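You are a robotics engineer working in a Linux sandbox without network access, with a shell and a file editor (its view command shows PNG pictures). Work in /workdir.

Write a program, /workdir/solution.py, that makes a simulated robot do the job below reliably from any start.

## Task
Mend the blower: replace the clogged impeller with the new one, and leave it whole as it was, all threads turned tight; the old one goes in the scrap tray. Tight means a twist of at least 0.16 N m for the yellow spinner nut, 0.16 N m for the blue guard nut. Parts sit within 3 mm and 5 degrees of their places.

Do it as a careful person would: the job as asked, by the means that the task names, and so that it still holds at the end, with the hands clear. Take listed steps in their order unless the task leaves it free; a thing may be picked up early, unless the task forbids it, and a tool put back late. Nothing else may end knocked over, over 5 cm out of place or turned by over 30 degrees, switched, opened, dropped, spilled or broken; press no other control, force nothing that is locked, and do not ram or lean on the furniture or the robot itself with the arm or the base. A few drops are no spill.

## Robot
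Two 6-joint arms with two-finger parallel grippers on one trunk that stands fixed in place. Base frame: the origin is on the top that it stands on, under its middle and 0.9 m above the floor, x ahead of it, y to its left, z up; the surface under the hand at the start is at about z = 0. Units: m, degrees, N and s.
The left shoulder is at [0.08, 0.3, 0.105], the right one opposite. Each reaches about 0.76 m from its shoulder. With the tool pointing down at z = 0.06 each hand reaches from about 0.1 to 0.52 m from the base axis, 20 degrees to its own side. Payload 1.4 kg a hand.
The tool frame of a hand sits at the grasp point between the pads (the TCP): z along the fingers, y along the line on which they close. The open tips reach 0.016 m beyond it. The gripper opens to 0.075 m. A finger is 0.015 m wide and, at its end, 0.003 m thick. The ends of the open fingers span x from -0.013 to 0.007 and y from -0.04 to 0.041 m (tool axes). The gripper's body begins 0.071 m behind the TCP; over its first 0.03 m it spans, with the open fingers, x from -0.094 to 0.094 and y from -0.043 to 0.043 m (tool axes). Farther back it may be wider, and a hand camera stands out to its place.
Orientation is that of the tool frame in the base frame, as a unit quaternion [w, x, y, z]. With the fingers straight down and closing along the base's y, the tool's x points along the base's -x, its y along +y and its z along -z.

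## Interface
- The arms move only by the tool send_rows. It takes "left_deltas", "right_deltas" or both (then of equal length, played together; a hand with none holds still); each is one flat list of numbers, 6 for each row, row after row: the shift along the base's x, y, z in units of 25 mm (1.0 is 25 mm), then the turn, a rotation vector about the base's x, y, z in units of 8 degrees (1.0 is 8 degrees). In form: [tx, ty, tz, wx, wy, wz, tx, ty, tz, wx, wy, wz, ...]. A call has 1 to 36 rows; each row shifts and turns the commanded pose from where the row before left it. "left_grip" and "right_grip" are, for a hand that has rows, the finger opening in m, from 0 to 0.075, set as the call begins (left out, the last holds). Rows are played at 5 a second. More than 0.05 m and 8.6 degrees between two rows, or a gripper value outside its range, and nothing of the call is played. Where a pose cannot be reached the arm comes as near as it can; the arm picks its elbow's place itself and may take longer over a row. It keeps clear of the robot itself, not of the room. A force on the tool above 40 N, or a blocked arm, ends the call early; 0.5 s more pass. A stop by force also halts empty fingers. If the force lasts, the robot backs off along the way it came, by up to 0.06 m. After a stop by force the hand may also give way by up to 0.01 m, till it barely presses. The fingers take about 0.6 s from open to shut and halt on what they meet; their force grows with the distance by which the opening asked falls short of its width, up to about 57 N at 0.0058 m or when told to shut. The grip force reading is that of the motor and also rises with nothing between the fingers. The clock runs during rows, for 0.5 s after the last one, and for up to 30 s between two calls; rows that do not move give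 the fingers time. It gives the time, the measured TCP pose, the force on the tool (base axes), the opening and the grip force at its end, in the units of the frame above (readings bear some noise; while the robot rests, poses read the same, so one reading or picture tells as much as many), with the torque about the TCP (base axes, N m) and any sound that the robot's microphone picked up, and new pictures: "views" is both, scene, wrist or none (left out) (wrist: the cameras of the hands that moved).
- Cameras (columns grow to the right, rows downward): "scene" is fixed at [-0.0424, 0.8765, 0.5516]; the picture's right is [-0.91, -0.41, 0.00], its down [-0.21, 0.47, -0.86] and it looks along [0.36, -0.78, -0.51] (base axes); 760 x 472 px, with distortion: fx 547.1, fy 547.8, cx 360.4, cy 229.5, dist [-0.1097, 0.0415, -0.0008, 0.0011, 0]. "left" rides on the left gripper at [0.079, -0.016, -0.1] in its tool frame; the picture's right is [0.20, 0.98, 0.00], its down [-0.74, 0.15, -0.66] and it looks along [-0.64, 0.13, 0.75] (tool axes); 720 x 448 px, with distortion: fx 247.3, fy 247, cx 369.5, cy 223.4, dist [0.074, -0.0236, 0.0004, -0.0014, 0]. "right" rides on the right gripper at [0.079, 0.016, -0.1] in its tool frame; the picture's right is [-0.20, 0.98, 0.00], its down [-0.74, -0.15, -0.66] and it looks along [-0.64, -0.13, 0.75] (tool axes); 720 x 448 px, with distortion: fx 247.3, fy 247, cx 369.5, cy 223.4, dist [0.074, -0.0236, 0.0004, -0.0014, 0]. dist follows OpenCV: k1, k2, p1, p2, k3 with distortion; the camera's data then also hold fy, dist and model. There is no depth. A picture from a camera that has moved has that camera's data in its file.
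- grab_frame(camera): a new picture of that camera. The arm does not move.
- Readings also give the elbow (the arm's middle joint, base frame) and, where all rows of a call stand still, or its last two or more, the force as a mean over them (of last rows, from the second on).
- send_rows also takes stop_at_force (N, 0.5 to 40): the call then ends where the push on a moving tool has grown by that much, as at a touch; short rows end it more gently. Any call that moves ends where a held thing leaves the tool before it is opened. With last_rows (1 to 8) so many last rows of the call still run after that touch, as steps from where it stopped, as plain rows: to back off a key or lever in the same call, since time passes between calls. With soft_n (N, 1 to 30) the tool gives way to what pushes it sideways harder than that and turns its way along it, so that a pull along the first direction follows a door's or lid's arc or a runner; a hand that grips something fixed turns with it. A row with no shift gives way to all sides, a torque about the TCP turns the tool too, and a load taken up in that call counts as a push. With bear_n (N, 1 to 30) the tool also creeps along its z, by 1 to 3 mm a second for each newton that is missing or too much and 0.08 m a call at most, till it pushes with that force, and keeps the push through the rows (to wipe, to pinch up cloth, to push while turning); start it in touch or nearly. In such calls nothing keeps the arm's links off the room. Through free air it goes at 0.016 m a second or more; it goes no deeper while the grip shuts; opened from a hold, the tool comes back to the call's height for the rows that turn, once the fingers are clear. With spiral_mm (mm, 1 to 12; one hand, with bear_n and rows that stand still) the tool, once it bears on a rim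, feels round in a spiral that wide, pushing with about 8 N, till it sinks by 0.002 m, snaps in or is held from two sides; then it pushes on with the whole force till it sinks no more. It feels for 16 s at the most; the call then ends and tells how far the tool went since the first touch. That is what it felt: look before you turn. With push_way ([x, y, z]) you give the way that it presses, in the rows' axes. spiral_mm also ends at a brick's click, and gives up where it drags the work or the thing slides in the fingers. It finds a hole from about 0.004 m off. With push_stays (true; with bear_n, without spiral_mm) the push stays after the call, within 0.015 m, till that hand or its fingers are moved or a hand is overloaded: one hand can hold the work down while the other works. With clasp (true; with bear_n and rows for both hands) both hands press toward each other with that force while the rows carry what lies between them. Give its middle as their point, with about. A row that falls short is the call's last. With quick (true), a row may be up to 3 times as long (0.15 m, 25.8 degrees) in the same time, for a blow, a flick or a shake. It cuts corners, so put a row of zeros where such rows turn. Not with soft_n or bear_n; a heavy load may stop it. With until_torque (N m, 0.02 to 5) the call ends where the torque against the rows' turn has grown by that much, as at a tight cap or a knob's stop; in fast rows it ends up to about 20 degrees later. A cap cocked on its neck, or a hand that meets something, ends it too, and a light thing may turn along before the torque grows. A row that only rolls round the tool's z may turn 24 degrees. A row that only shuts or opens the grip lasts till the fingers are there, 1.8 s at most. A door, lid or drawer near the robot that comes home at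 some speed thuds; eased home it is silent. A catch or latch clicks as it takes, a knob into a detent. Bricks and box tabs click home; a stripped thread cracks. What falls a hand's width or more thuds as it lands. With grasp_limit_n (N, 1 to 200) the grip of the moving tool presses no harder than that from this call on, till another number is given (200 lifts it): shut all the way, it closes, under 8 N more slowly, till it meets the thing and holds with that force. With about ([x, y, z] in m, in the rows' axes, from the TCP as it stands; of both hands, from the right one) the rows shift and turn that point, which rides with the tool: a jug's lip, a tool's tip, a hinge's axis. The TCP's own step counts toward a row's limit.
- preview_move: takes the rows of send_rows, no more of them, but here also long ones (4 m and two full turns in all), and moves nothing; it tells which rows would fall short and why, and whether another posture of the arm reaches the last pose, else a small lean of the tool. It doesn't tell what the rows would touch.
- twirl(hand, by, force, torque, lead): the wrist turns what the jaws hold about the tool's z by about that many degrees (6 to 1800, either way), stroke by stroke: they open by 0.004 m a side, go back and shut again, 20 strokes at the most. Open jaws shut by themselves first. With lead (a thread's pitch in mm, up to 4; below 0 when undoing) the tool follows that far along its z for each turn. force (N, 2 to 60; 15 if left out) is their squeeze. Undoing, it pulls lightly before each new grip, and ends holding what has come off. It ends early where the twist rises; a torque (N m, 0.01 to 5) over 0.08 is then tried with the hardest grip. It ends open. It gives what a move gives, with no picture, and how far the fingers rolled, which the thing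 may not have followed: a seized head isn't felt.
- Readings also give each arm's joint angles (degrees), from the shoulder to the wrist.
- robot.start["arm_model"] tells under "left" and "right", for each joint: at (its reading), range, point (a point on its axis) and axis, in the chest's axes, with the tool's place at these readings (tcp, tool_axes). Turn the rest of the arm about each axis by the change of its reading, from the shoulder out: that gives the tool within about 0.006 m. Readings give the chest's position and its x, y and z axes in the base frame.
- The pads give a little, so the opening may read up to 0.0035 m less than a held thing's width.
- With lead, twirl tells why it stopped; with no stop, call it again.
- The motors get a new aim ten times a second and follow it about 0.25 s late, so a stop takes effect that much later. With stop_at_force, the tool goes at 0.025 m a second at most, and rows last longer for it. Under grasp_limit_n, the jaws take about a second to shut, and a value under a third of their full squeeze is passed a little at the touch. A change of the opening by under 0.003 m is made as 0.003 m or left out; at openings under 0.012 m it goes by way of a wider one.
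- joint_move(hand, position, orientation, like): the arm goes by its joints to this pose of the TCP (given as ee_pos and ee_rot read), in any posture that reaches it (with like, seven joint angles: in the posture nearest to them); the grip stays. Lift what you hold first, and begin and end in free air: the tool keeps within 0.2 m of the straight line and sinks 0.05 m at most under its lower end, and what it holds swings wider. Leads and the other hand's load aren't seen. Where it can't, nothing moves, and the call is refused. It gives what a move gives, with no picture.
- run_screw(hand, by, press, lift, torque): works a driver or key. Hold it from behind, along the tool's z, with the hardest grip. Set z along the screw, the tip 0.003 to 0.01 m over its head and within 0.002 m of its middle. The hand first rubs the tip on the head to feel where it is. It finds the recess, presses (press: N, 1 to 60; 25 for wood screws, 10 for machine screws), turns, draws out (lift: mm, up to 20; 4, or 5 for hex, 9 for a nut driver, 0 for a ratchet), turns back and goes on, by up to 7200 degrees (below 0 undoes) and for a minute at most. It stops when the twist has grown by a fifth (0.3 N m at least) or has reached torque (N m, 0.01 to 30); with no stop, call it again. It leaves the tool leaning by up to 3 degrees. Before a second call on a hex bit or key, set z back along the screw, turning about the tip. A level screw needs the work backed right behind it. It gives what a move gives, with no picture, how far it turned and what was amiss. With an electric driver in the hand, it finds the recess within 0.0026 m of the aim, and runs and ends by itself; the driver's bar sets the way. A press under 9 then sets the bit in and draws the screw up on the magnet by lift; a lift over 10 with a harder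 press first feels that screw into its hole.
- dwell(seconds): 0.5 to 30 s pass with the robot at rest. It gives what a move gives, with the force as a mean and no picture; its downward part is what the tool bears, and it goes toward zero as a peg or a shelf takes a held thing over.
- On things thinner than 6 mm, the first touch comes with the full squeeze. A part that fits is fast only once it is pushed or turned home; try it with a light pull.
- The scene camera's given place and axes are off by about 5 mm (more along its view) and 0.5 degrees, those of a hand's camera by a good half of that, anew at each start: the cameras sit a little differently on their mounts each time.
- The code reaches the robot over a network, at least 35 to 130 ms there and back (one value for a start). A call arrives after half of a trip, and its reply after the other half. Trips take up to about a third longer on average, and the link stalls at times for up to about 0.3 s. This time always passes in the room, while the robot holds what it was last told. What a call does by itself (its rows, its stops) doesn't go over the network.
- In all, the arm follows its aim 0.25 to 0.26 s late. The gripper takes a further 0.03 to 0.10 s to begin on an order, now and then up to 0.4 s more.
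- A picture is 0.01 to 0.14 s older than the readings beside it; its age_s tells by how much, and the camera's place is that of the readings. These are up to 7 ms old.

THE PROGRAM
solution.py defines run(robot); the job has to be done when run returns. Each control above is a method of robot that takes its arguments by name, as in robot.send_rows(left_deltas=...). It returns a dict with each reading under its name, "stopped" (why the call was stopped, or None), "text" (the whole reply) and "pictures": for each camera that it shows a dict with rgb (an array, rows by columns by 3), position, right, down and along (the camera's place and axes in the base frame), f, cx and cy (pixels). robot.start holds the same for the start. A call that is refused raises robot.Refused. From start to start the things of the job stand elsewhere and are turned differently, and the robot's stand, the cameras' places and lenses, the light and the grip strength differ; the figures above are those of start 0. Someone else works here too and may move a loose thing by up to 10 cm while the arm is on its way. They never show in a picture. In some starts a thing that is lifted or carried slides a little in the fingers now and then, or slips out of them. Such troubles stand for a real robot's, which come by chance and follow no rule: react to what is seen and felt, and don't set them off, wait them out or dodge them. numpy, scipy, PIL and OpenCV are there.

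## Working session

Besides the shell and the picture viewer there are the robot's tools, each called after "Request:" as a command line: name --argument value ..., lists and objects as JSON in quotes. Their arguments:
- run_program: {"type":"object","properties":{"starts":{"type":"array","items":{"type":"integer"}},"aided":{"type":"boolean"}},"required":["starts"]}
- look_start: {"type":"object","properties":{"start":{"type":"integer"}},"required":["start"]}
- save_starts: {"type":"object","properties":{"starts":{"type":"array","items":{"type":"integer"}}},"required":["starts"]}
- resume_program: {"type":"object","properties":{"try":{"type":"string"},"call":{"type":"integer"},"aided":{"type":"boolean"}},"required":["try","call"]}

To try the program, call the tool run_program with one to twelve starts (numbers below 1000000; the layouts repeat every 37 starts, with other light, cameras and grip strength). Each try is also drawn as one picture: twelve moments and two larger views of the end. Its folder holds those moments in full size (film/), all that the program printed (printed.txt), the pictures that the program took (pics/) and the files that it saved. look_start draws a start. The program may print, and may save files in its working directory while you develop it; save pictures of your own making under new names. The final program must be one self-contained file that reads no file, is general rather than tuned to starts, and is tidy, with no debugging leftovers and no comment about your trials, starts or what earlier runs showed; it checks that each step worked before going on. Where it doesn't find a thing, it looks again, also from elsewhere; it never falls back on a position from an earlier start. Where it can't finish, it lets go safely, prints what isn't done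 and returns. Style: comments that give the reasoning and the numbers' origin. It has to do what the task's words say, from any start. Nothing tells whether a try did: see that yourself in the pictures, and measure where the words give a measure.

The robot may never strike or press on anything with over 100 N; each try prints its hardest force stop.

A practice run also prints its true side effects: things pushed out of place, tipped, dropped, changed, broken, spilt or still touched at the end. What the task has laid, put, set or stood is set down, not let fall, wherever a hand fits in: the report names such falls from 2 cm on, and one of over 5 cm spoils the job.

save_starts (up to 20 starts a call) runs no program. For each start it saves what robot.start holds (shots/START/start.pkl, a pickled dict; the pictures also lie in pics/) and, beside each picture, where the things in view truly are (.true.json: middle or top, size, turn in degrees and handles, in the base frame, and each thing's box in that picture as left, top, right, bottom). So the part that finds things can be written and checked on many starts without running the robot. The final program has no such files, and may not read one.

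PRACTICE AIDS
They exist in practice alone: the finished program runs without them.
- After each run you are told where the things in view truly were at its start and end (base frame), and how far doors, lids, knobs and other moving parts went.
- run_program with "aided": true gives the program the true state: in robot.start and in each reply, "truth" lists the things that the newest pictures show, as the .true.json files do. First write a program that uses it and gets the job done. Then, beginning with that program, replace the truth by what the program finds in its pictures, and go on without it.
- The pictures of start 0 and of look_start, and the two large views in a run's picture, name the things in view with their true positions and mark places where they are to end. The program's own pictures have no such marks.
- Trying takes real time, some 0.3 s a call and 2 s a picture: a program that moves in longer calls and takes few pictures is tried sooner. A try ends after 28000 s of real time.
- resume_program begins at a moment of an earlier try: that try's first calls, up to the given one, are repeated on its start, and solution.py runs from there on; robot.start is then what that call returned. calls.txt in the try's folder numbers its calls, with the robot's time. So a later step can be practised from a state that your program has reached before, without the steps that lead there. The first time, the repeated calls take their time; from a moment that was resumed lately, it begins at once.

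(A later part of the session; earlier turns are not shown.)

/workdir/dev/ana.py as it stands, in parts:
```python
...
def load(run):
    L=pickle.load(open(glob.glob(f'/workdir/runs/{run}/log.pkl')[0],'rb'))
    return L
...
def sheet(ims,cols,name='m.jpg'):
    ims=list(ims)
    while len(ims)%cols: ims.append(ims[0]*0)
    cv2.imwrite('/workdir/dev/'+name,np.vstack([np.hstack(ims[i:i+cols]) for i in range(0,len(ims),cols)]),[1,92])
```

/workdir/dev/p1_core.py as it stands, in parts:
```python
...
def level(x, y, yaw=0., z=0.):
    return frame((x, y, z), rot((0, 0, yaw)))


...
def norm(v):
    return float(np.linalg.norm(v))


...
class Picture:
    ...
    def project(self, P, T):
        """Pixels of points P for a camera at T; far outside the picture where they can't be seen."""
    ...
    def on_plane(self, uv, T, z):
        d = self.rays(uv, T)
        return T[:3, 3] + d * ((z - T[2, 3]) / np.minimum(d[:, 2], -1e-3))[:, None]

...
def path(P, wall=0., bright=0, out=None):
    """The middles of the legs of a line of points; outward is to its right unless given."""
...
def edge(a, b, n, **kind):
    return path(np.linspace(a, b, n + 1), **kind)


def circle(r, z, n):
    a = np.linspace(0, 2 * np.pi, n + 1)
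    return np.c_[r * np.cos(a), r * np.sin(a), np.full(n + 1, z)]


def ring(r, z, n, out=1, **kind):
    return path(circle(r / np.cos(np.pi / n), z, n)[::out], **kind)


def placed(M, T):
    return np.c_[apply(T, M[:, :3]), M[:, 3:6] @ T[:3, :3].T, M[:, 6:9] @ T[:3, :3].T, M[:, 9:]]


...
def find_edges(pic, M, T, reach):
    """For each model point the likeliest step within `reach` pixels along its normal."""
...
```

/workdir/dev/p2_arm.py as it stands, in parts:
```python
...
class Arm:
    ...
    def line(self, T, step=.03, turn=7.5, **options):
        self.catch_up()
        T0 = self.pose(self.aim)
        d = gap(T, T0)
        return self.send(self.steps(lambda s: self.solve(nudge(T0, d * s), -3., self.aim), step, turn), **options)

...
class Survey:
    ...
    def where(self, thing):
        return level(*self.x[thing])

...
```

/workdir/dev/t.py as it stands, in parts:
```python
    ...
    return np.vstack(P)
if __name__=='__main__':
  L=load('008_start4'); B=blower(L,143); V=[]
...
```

View /workdir/dev/m.jpg

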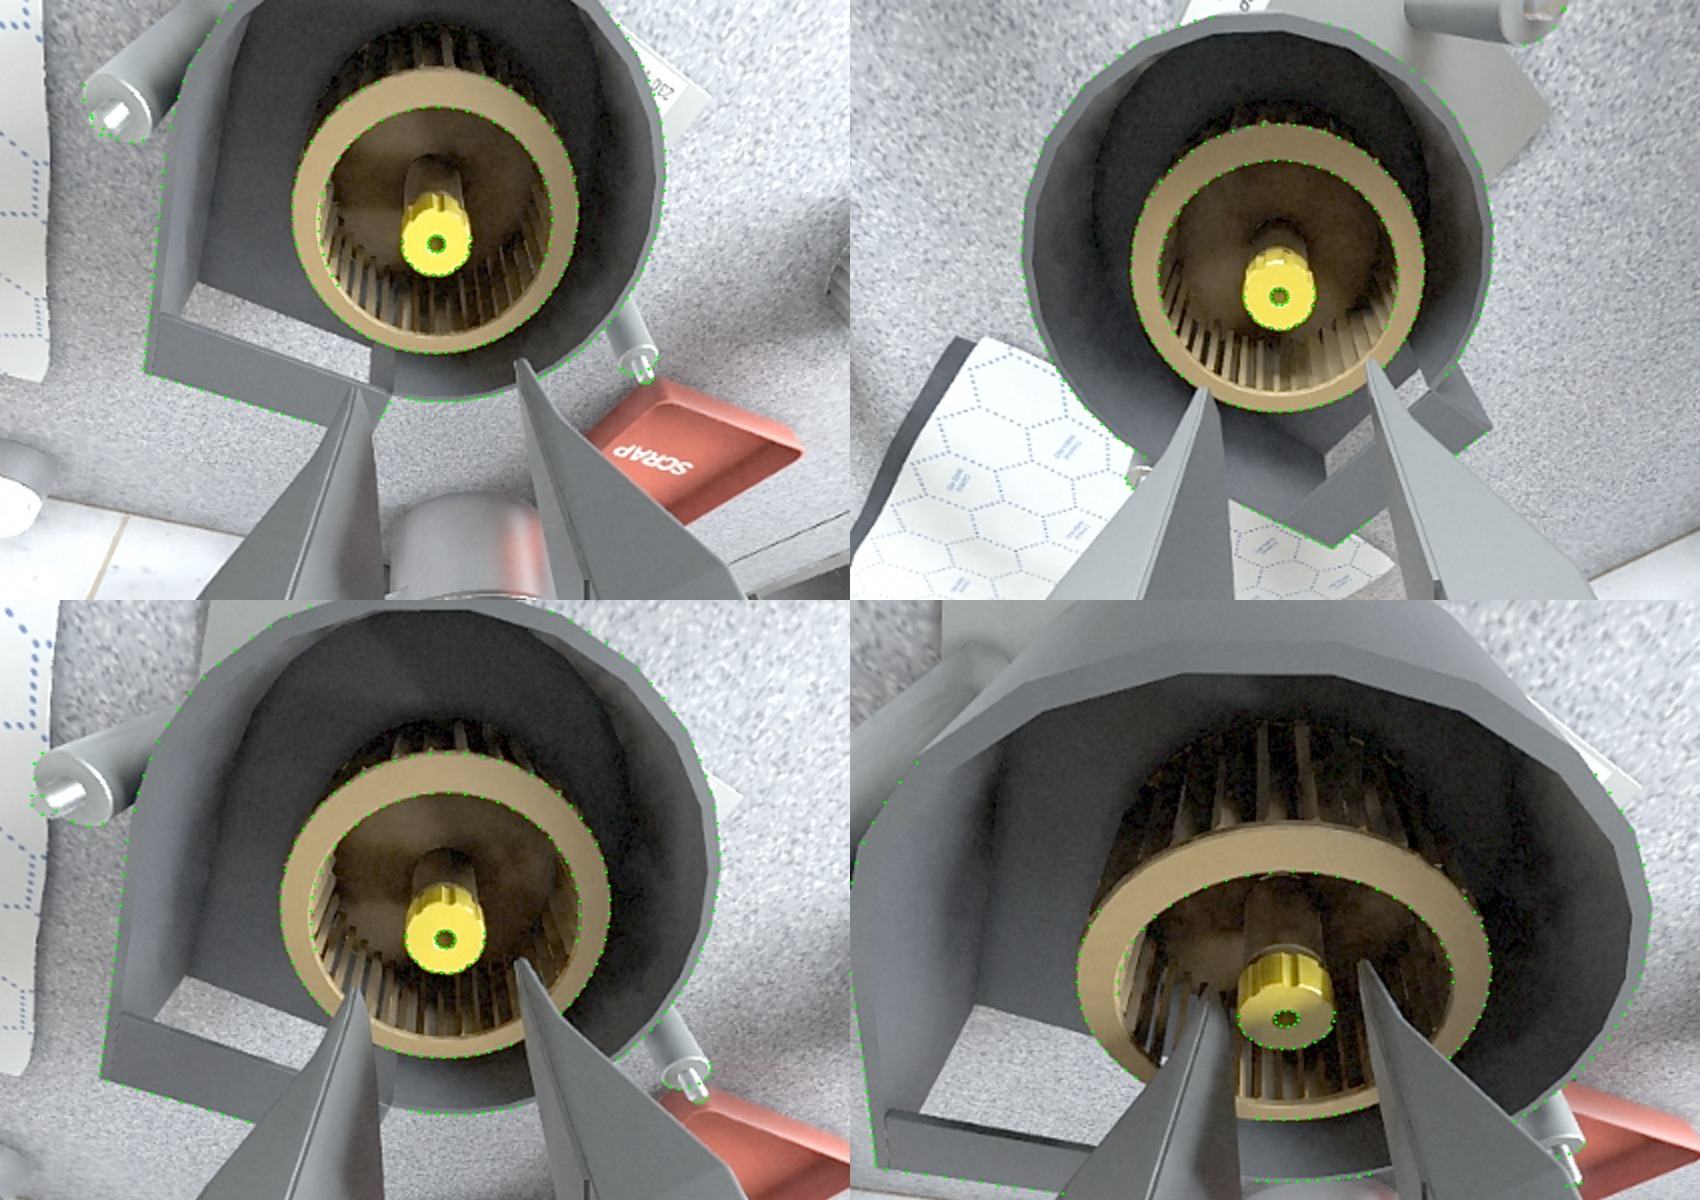

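```bash
cd /workdir/dev; cat > t2.py <<'E'
exec(open('t.py').read().replace("__name__=='__main__'","True").split("  sheet(")[0])
a=np.arange(90,365,.7); r=x[0]+(x[1]-x[0])*(a-100)/260
im=np.full((500,1500,3),255,np.uint8); D=[]
for dr,sg,col,yc in((0,1,(255,0,0),120),(-.003,-1,(0,0,255),370)):
  M=path(np.c_[(r+dr)*np.cos(np.radians(a)),(r+dr)*np.sin(np.radians(a)),a*0+x[2]][::sg],wall=.06,bright=int(sg<0))
  for p,T0,T in V:
    e,n,vis,ok,w=find_edges(p,M,T,3); P=p.on_plane(e[ok],T,x[2]); an=np.degrees(np.arctan2(P[:,1],P[:,0])); an=np.where(an<60,an+360,an); rr=np.hypot(P[:,0],P[:,1])-dr-(x[0]+(x[1]-x[0])*(an-100)/260)
    for u,v in zip(an,rr): cv2.circle(im,(int((u-80)*5),int(yc-v*8e4)),1,col,-1)
for u in range(90,370,15): cv2.line(im,((u-80)*5,0),((u-80)*5,500),(200,200,200)); cv2.putText(im,str(u),((u-80)*5-10,250),0,.4,(0,0,0))
for yc in(40,120,200,290,370,450): cv2.line(im,(0,yc),(1500,yc),(200,200,200))
cv2.imwrite('m.jpg',im)
E
python3 t2.py >/dev/null
```

```text
Traceback (most recent call last):
  File "/workdir/dev/t2.py", line 7, in <module>
    e,n,vis,ok,w=find_edges(p,M,T,3); P=p.on_plane(e[ok],T,x[2]); an=np.degrees(np.arctan2(P[:,1],P[:,0])); an=np.where(an<60,an+360,an); rr=np.hypot(P[:,0],P[:,1])-dr-(x[0]+(x[1]-x[0])*(an-100)/260)
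                                        ~~~~~~~~~~^^^^^^^^^^^^^^
  File "<string>", line 96, in on_plane
  File "<string>", line 91, in rays
cv2.error: OpenCV(4.12.0) /io/opencv/modules/calib3d/src/undistort.dispatch.cpp:347: error: (-215:Assertion failed) CV_IS_MAT(_src) && CV_IS_MAT(_dst) && (_src->rows == 1 || _src->cols == 1) && (_dst->rows == 1 || _dst->cols == 1) && _src->cols + _src->rows - 1 == _dst->rows + _dst->cols - 1 && (CV_MAT_TYPE(_src->type) == CV_32FC2 || CV_MAT_TYPE(_src->type) == CV_64FC2) && (CV_MAT_TYPE(_dst->type) == CV_32FC2 || CV_MAT_TYPE(_dst->type) == CV_64FC2) in function 'cvUndistortPointsInternal'
```

View /workdir/dev/m.jpg

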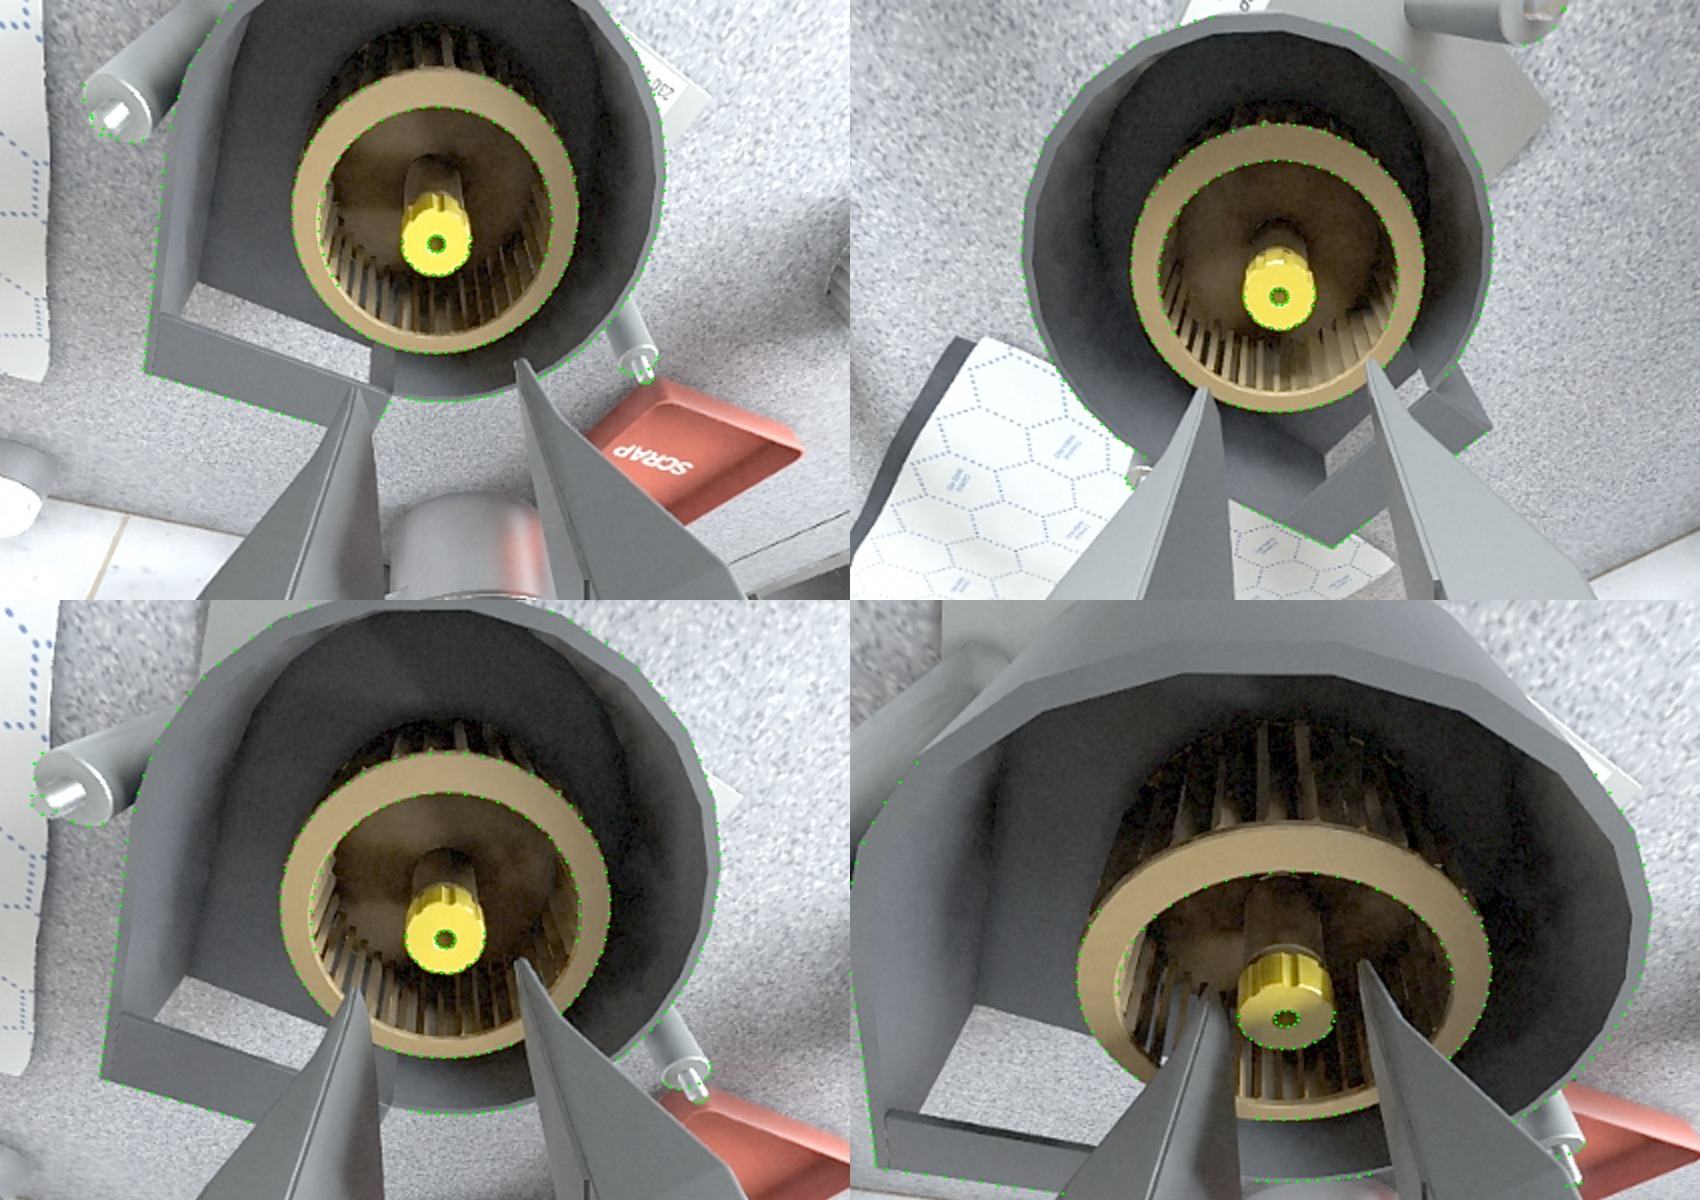

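```bash
cd /workdir/dev; sed -i 's/e,n,vis,ok,w=find_edges(p,M,T,3); P=/e,n,vis,ok,w=find_edges(p,M,T,3); ok[0]=True; P=/' t2.py; python3 t2.py >/dev/null
```

```text
(no output)
```

View /workdir/dev/m.jpg

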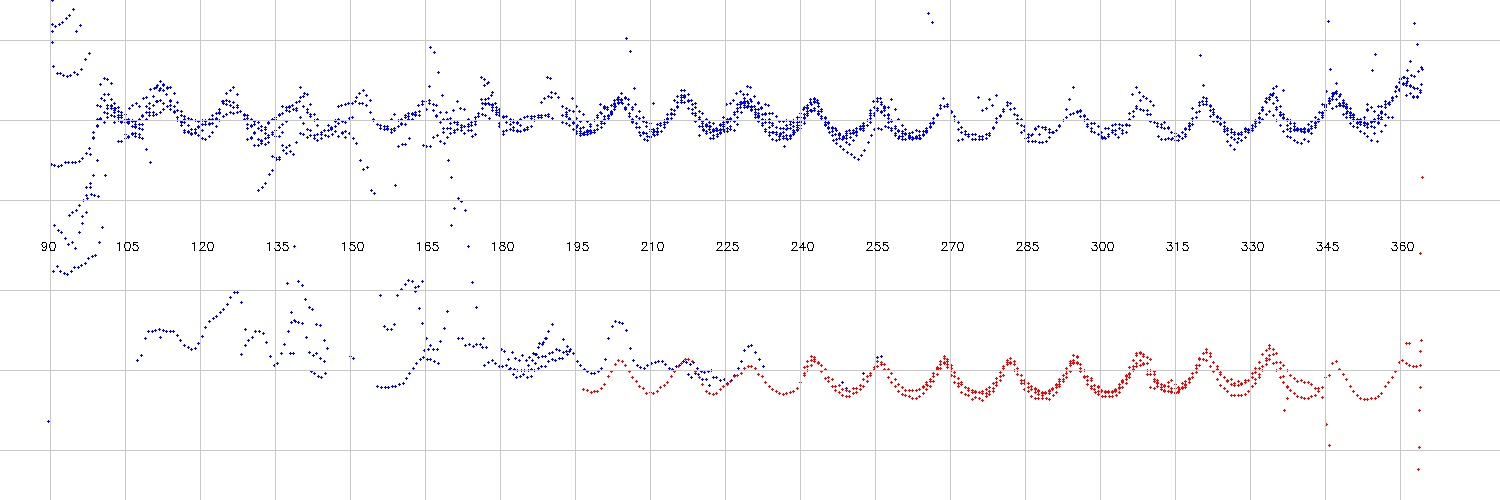

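```bash
cd /workdir/dev; cat > p3_parts.py <<'E'


# ---------------------------------------------------------------- the parts (measured in pictures of them)
# Each part's frame stands in the middle of its underside; the blower's has x along the two studs.

STUD = .098                                         # from the shaft to each guard stud
RIM, STUD_TOP, FLOOR = .116, .128, .049             # heights on the blower; FLOOR carries the impeller
HUB = .036                                          # height of an impeller's hub


def guard_model():
    parts = [ring(.087, .004, 120, wall=.004), ring(.060, .004, 96, -1, wall=.004, bright=1),
             ring(.036, .004, 32, -1, wall=.003, bright=1), ring(.039, .004, 32, wall=.003, bright=1),
             ring(.012, .024, 24, wall=.02)]
    for a, b in ((.017, .033), (.042, .057)):
        spoke = np.vstack([edge((a, -.0018, .004), (b, -.0018, .004), 4, wall=.003, bright=1),
                           edge((b, .0018, .004), (a, .0018, .004), 4, wall=.003, bright=1)])
        parts += [placed(spoke, level(0, 0, 45 * k)) for k in range(8)]
    ear = np.vstack([edge((.090, -.012, .004), (.109, -.012, .004), 5, wall=.004), edge((.110, -.011, .004), (.110, .011, .004), 6, wall=.004),
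                     edge((.109, .012, .004), (.090, .012, .004), 5, wall=.004)])
    return np.vstack(parts + [ear, placed(ear, level(0, 0, 180))])


def housing_model():
    """A scroll of 20 straight pieces, the outlet's top plate and the two posts with their studs."""
    a, r = np.radians(np.linspace(100, 360, 21)), np.linspace(.0668, .086, 21)
    parts = []
    for inset, way in ((0, 1), (.0031, -1)):
        corners = np.c_[(r - inset) * np.cos(a), (r - inset) * np.sin(a), np.full(21, RIM)][::way]
        parts += [edge(p, q, 4, wall=.06, bright=way < 0) for p, q in zip(corners, corners[1:])]
    outlet = [(.086, 0, RIM), (.086, .0996, RIM), (-.0122, .0996, RIM), (-.0122, .068, RIM)]
    parts += [edge(p, q, n, wall=.06) for p, q, n in zip(outlet, outlet[1:], (20, 20, 6))]
    post = np.vstack([ring(.008, RIM - .0003, 14, wall=.06), ring(.0022, STUD_TOP, 6, wall=.012)])
    return np.vstack(parts + [placed(post, level(x, 0)) for x in (-STUD, STUD)])


GUARD, HOUSING = guard_model(), housing_model()
NUT = np.vstack([ring(.0128, .016, 32, wall=.016), ring(.0128, 0, 32, wall=-.016), ring(.0031, .016, 12, -1, bright=1)])
WHEEL = np.vstack([ring(.0518, .0518, 72, wall=.002), ring(.0428, .0518, 60, -1, wall=.002, bright=1)])
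E
cat > t3.py <<'E'
from ana import *
def top2(p,T,im,z=0,res=.002):
    X,Y=np.meshgrid(np.arange(.75,-.15,-res),np.arange(.8,-.8,-res),indexing='ij'); u=p.project(np.stack([X,Y,X*0+z],-1),T).astype(np.float32)
    return cv2.remap(im,u[...,0],u[...,1],cv2.INTER_LINEAR)
ims=[]
for s in [int(a) for a in sys.argv[1:]]:
    st=pickle.load(open(f'/workdir/shots/{s}/start.pkl','rb'))
    for side in('left','right'):
        p=Picture(st['pictures'][side]); g=np.log(p.rgb.astype(np.float32).mean(2)+15)
        bp=cv2.GaussianBlur(g,(0,0),.9)-cv2.GaussianBlur(g,(0,0),2.2)
        e=cv2.medianBlur(np.clip(np.abs(bp)*4000,0,255).astype(np.uint8),11)
        ims+= [cv2.resize(p.rgb[:330,:,::-1],None,fx=.55,fy=.55,interpolation=cv2.INTER_AREA),cv2.resize(cv2.applyColorMap(e[:330],cv2.COLORMAP_JET),None,fx=.55,fy=.55,interpolation=cv2.INTER_AREA)]
sheet(ims,4)
E
python3 t3.py 0 1 2 3 4 5 6 7
```

```text
(no output)
```

View /workdir/dev/m.jpg

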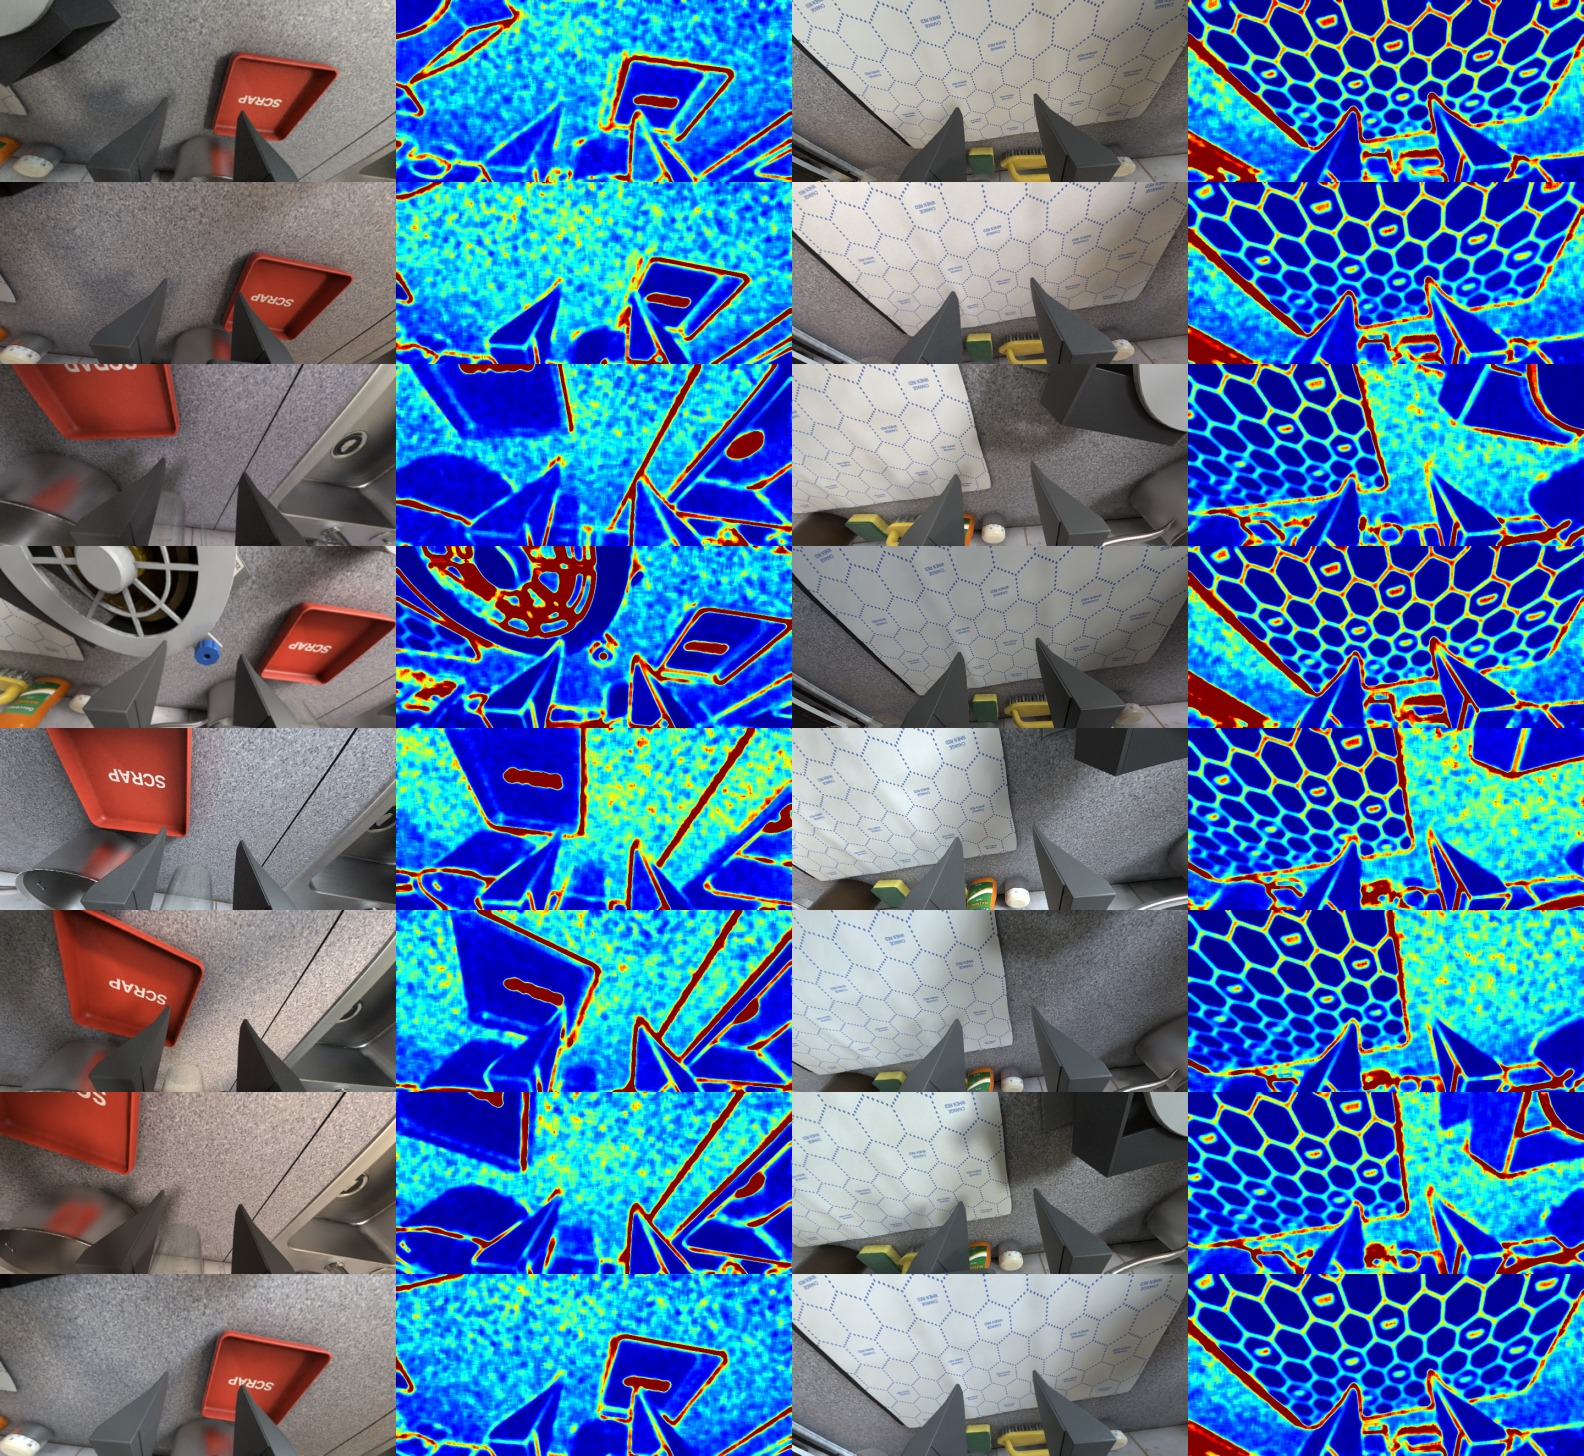

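```bash
cd /workdir/dev; python3 - <<'E'
from ana import *
for run in ('008_start0','008_start4','008_start23'):
    L=load(run); last=None; print(run)
    for i,r in enumerate(L):
        d=r.get('dbg')
        if d and i%14==0 and d['aim'] is not None: print(i,'bias',d['bias'],'lag',d['aim']+d['bias']-d['q'],'r %.2f z %.2f'%(norm(d['pose'][:2,3]-[.06,.3*np.sign(d['pose'][1,3])]),d['pose'][2,3]))
print([k for k in L[60] if k not in('pictures','dbg')]); print(L[60]['text'][:900])
E
sed -n 1,8p ../runs/008_start4/calls.txt | cut -c1-200
```

```text
008_start0
14 bias [-0.17  0.09 -0.31  0.16 -0.   -0.2 ] lag [ 0.14  0.11 -0.26 -0.1   0.13  0.43] r 0.19 z 0.13
28 bias [-0.17  0.09 -0.31  0.16 -0.   -0.2 ] lag [ 0.04  0.08 -0.09 -0.18  0.16  0.05] r 0.19 z 0.14
42 bias [ 0.15 -0.07  0.27 -0.29  0.09  0.26] lag [ 0.21 -0.1   0.18 -0.26  0.13  0.59] r 0.35 z 0.03
56 bias [-0.02  0.14 -0.36  0.26 -0.02 -0.12] lag [-0.2   0.3  -0.57  0.52 -0.09 -0.03] r 0.38 z 0.13
70 bias [-0.02  0.14 -0.36  0.26 -0.02 -0.12] lag [-0.05 -0.54  0.79 -0.38  0.19  0.07] r 0.39 z 0.13
84 bias [ 0.11 -0.14  0.12  0.24 -0.08 -0.2 ] lag [-0.02 -0.09 -0.17  0.43 -0.11 -0.2 ] r 0.38 z 0.13
98 bias [ 0.11 -0.14  0.12  0.24 -0.08 -0.2 ] lag [-0.01  0.37  0.63 -1.2  -0.18  0.22] r 0.37 z 0.01
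112 bias [ 0.14 -0.12  0.04  0.02 -0.05  0.31] lag [ 0.13 -0.05 -0.26  0.18 -0.29  0.38] r 0.29 z 0.16
126 bias [-0.16  0.09 -0.14  0.09  0.07 -0.05] lag [-0.17 -0.1   0.22 -0.18  0.27 -0.14] r 0.27 z 0.09
140 bias [-0.2  -0.24  0.72 -0.54 -0.18 -0.01] lag [ 0.21  0.25  0.37 -0.51 -0.62  0.02] r 0.29 z 0.13
008_start4
14 bias [0. 0. 0. 0. 0. 0.] lag [-0.01 -0.38  0.44 -0.41 -0.17  0.33] r 0.22 z 0.13
28 bias [0. 0. 0. 0. 0. 0.] lag [ 0.   -0.1   0.26 -0.19  0.07 -0.19] r 0.22 z 0.14
42 bias [0. 0. 0. 0. 0. 0.] lag [-0.07 -0.61  0.57 -0.69 -0.62 -0.94] r 0.22 z 0.14
56 bias [0. 0. 0. 0. 0. 0.] lag [-0.06  0.13 -0.05  0.17 -0.21  0.15] r 0.23 z 0.19
70 bias [ 0.02  0.48 -0.05 -0.29 -0.06  0.03] lag [ 0.22  0.06 -0.07  0.    0.08  0.22] r 0.34 z 0.17
84 bias [ 0.31 -0.33  0.26  0.17  0.09  0.64] lag [ 0.23 -0.27  0.19 -0.06 -0.13 -0.23] r 0.34 z 0.13
98 bias [ 0.31 -0.33  0.26  0.17  0.09  0.64] lag [ 0.19 -0.73  0.77 -0.38 -0.05  0.21] r 0.34 z 0.14
112 bias [ 0.31 -0.33  0.26  0.17  0.09  0.64] lag [ 0.16 -0.68  0.6  -0.15 -0.03  0.17] r 0.34 z 0.14
126 bias [ 0.31 -0.33  0.26  0.17  0.09  0.64] lag [ 0.16 -0.38  0.24  0.19  0.44 -0.02] r 0.34 z 0.16
140 bias [-0.4   0.14 -0.26  0.27 -0.41 -0.53] lag [-0.24  1.21  0.7  -1.65 -0.32 -0.4 ] r 0.29 z 0.01
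154 bias [-0.16 -0.6   0.58 -0.12 -0.35 -0.35] lag [-0.42 -0.44  0.18  0.29 -0.8  -0.66] r 0.27 z 0.19
168 bias [-0.37  0.47 -0.61  0.34 -0.41 -0.18] lag [-0.85  0.91 -1.2   0.7  -0.69 -0.76] r 0.26 z 0.19
182 bias [-0.29 -0.32  0.33 -0.21 -0.46 -0.48] lag [-0.17 -0.34  0.24 -0.02 -0.57 -0.83] r 0.27 z 0.10
196 bias [-0.29 -0.32  0.33 -0.21 -0.46 -0.48] lag [-0.12 -0.3   0.15  0.02 -0.48  0.51] r 0.27 z 0.10
008_start23
14 bias [0. 0. 0. 0. 0. 0.] lag [-0.08 -0.01 -0.03 -0.19 -0.02 -0.43] r 0.31 z 0.13
28 bias [0. 0. 0. 0. 0. 0.] lag [ 0.09 -0.02  0.02 -0.19  0.11  0.19] r 0.31 z 0.14
42 bias [0. 0. 0. 0. 0. 0.] lag [-0.11  0.26 -0.02 -0.26  0.15  0.27] r 0.31 z 0.14
56 bias [0. 0. 0. 0. 0. 0.] lag [ 0.04  0.34 -0.72  0.28 -0.01  0.13] r 0.35 z 0.19
70 bias [ 0.08  0.31 -0.27  0.06 -0.06  0.23] lag [-0.03 -0.23  0.23  1.33  0.32  0.5 ] r 0.44 z 0.16
84 bias [-0.02  0.19 -0.31  4.9   0.32  0.2 ] lag [-0.19  0.02 -0.02  4.93  0.27 -1.16] r 0.43 z 0.13
['stopped', 'text', 'clock', 'left_ee_pos', 'left_ee_rot', 'left_wrist_force', 'left_moment', 'left_gripper_width', 'left_gripper_force', 'left_joint angles', 'left_elbow', 'right_ee_pos', 'right_ee_rot', 'right_wrist_force', 'right_moment', 'right_gripper_width', 'right_gripper_force', 'right_joint angles', 'right_elbow', "right joints allow a turn about the tool's z of", 'chest position', 'chest axes', 'truth', 'call']
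clock: 127.8
left_ee_pos: [0.3995, 0.2981, 0.1194]
left_ee_rot: [0.003, -0.001, 1.0, -0.002]
left_wrist_force: [-0.7, 1.3, -0.3]
left_moment: [0.02, -0.01, -0.01]
left_gripper_width: 0.0749
left_gripper_force: 0.1
left_joint angles: [0.2, 24.7, 0.0, 75.6, 79.3, 89.8, 0.4]
left_elbow: [0.1899, 0.2991, 0.3449]
right_ee_pos: [0.1373, -0.6704, 0.0253]
right_ee_rot: [0.052, 0.618, 0.784, -0.024]
right_wrist_force: [-0.2, 0.2, 0.7]
right_moment: [-0.01, 0.0, 0.02]
right_gripper_width: 0.0244
right_gripper_force: 54.7
right_joint angles: [-78.8, 29.9, 0.0, 88.7, 55.0, 88.1, -2.2]
right_elbow: [0.09, -0.449, 0.334]
right joints allow a turn about the tool's z of: [120.0, -120.0]
chest position: [0.0001, 0.0001, 0.105]
chest axes: [[1.0, 0.0, 0.0], [0.0, 1.0, 0.0], [0.0, 0.0, 1.0]]
1 1.4 s send_rows
2 3.8 s send_rows
3 7.8 s send_rows
4 14.7 s send_rows
5 18.3 s send_rows
6 20.0 s send_rows
7 25.4 s send_rows
8 26.8 s send_rows
```

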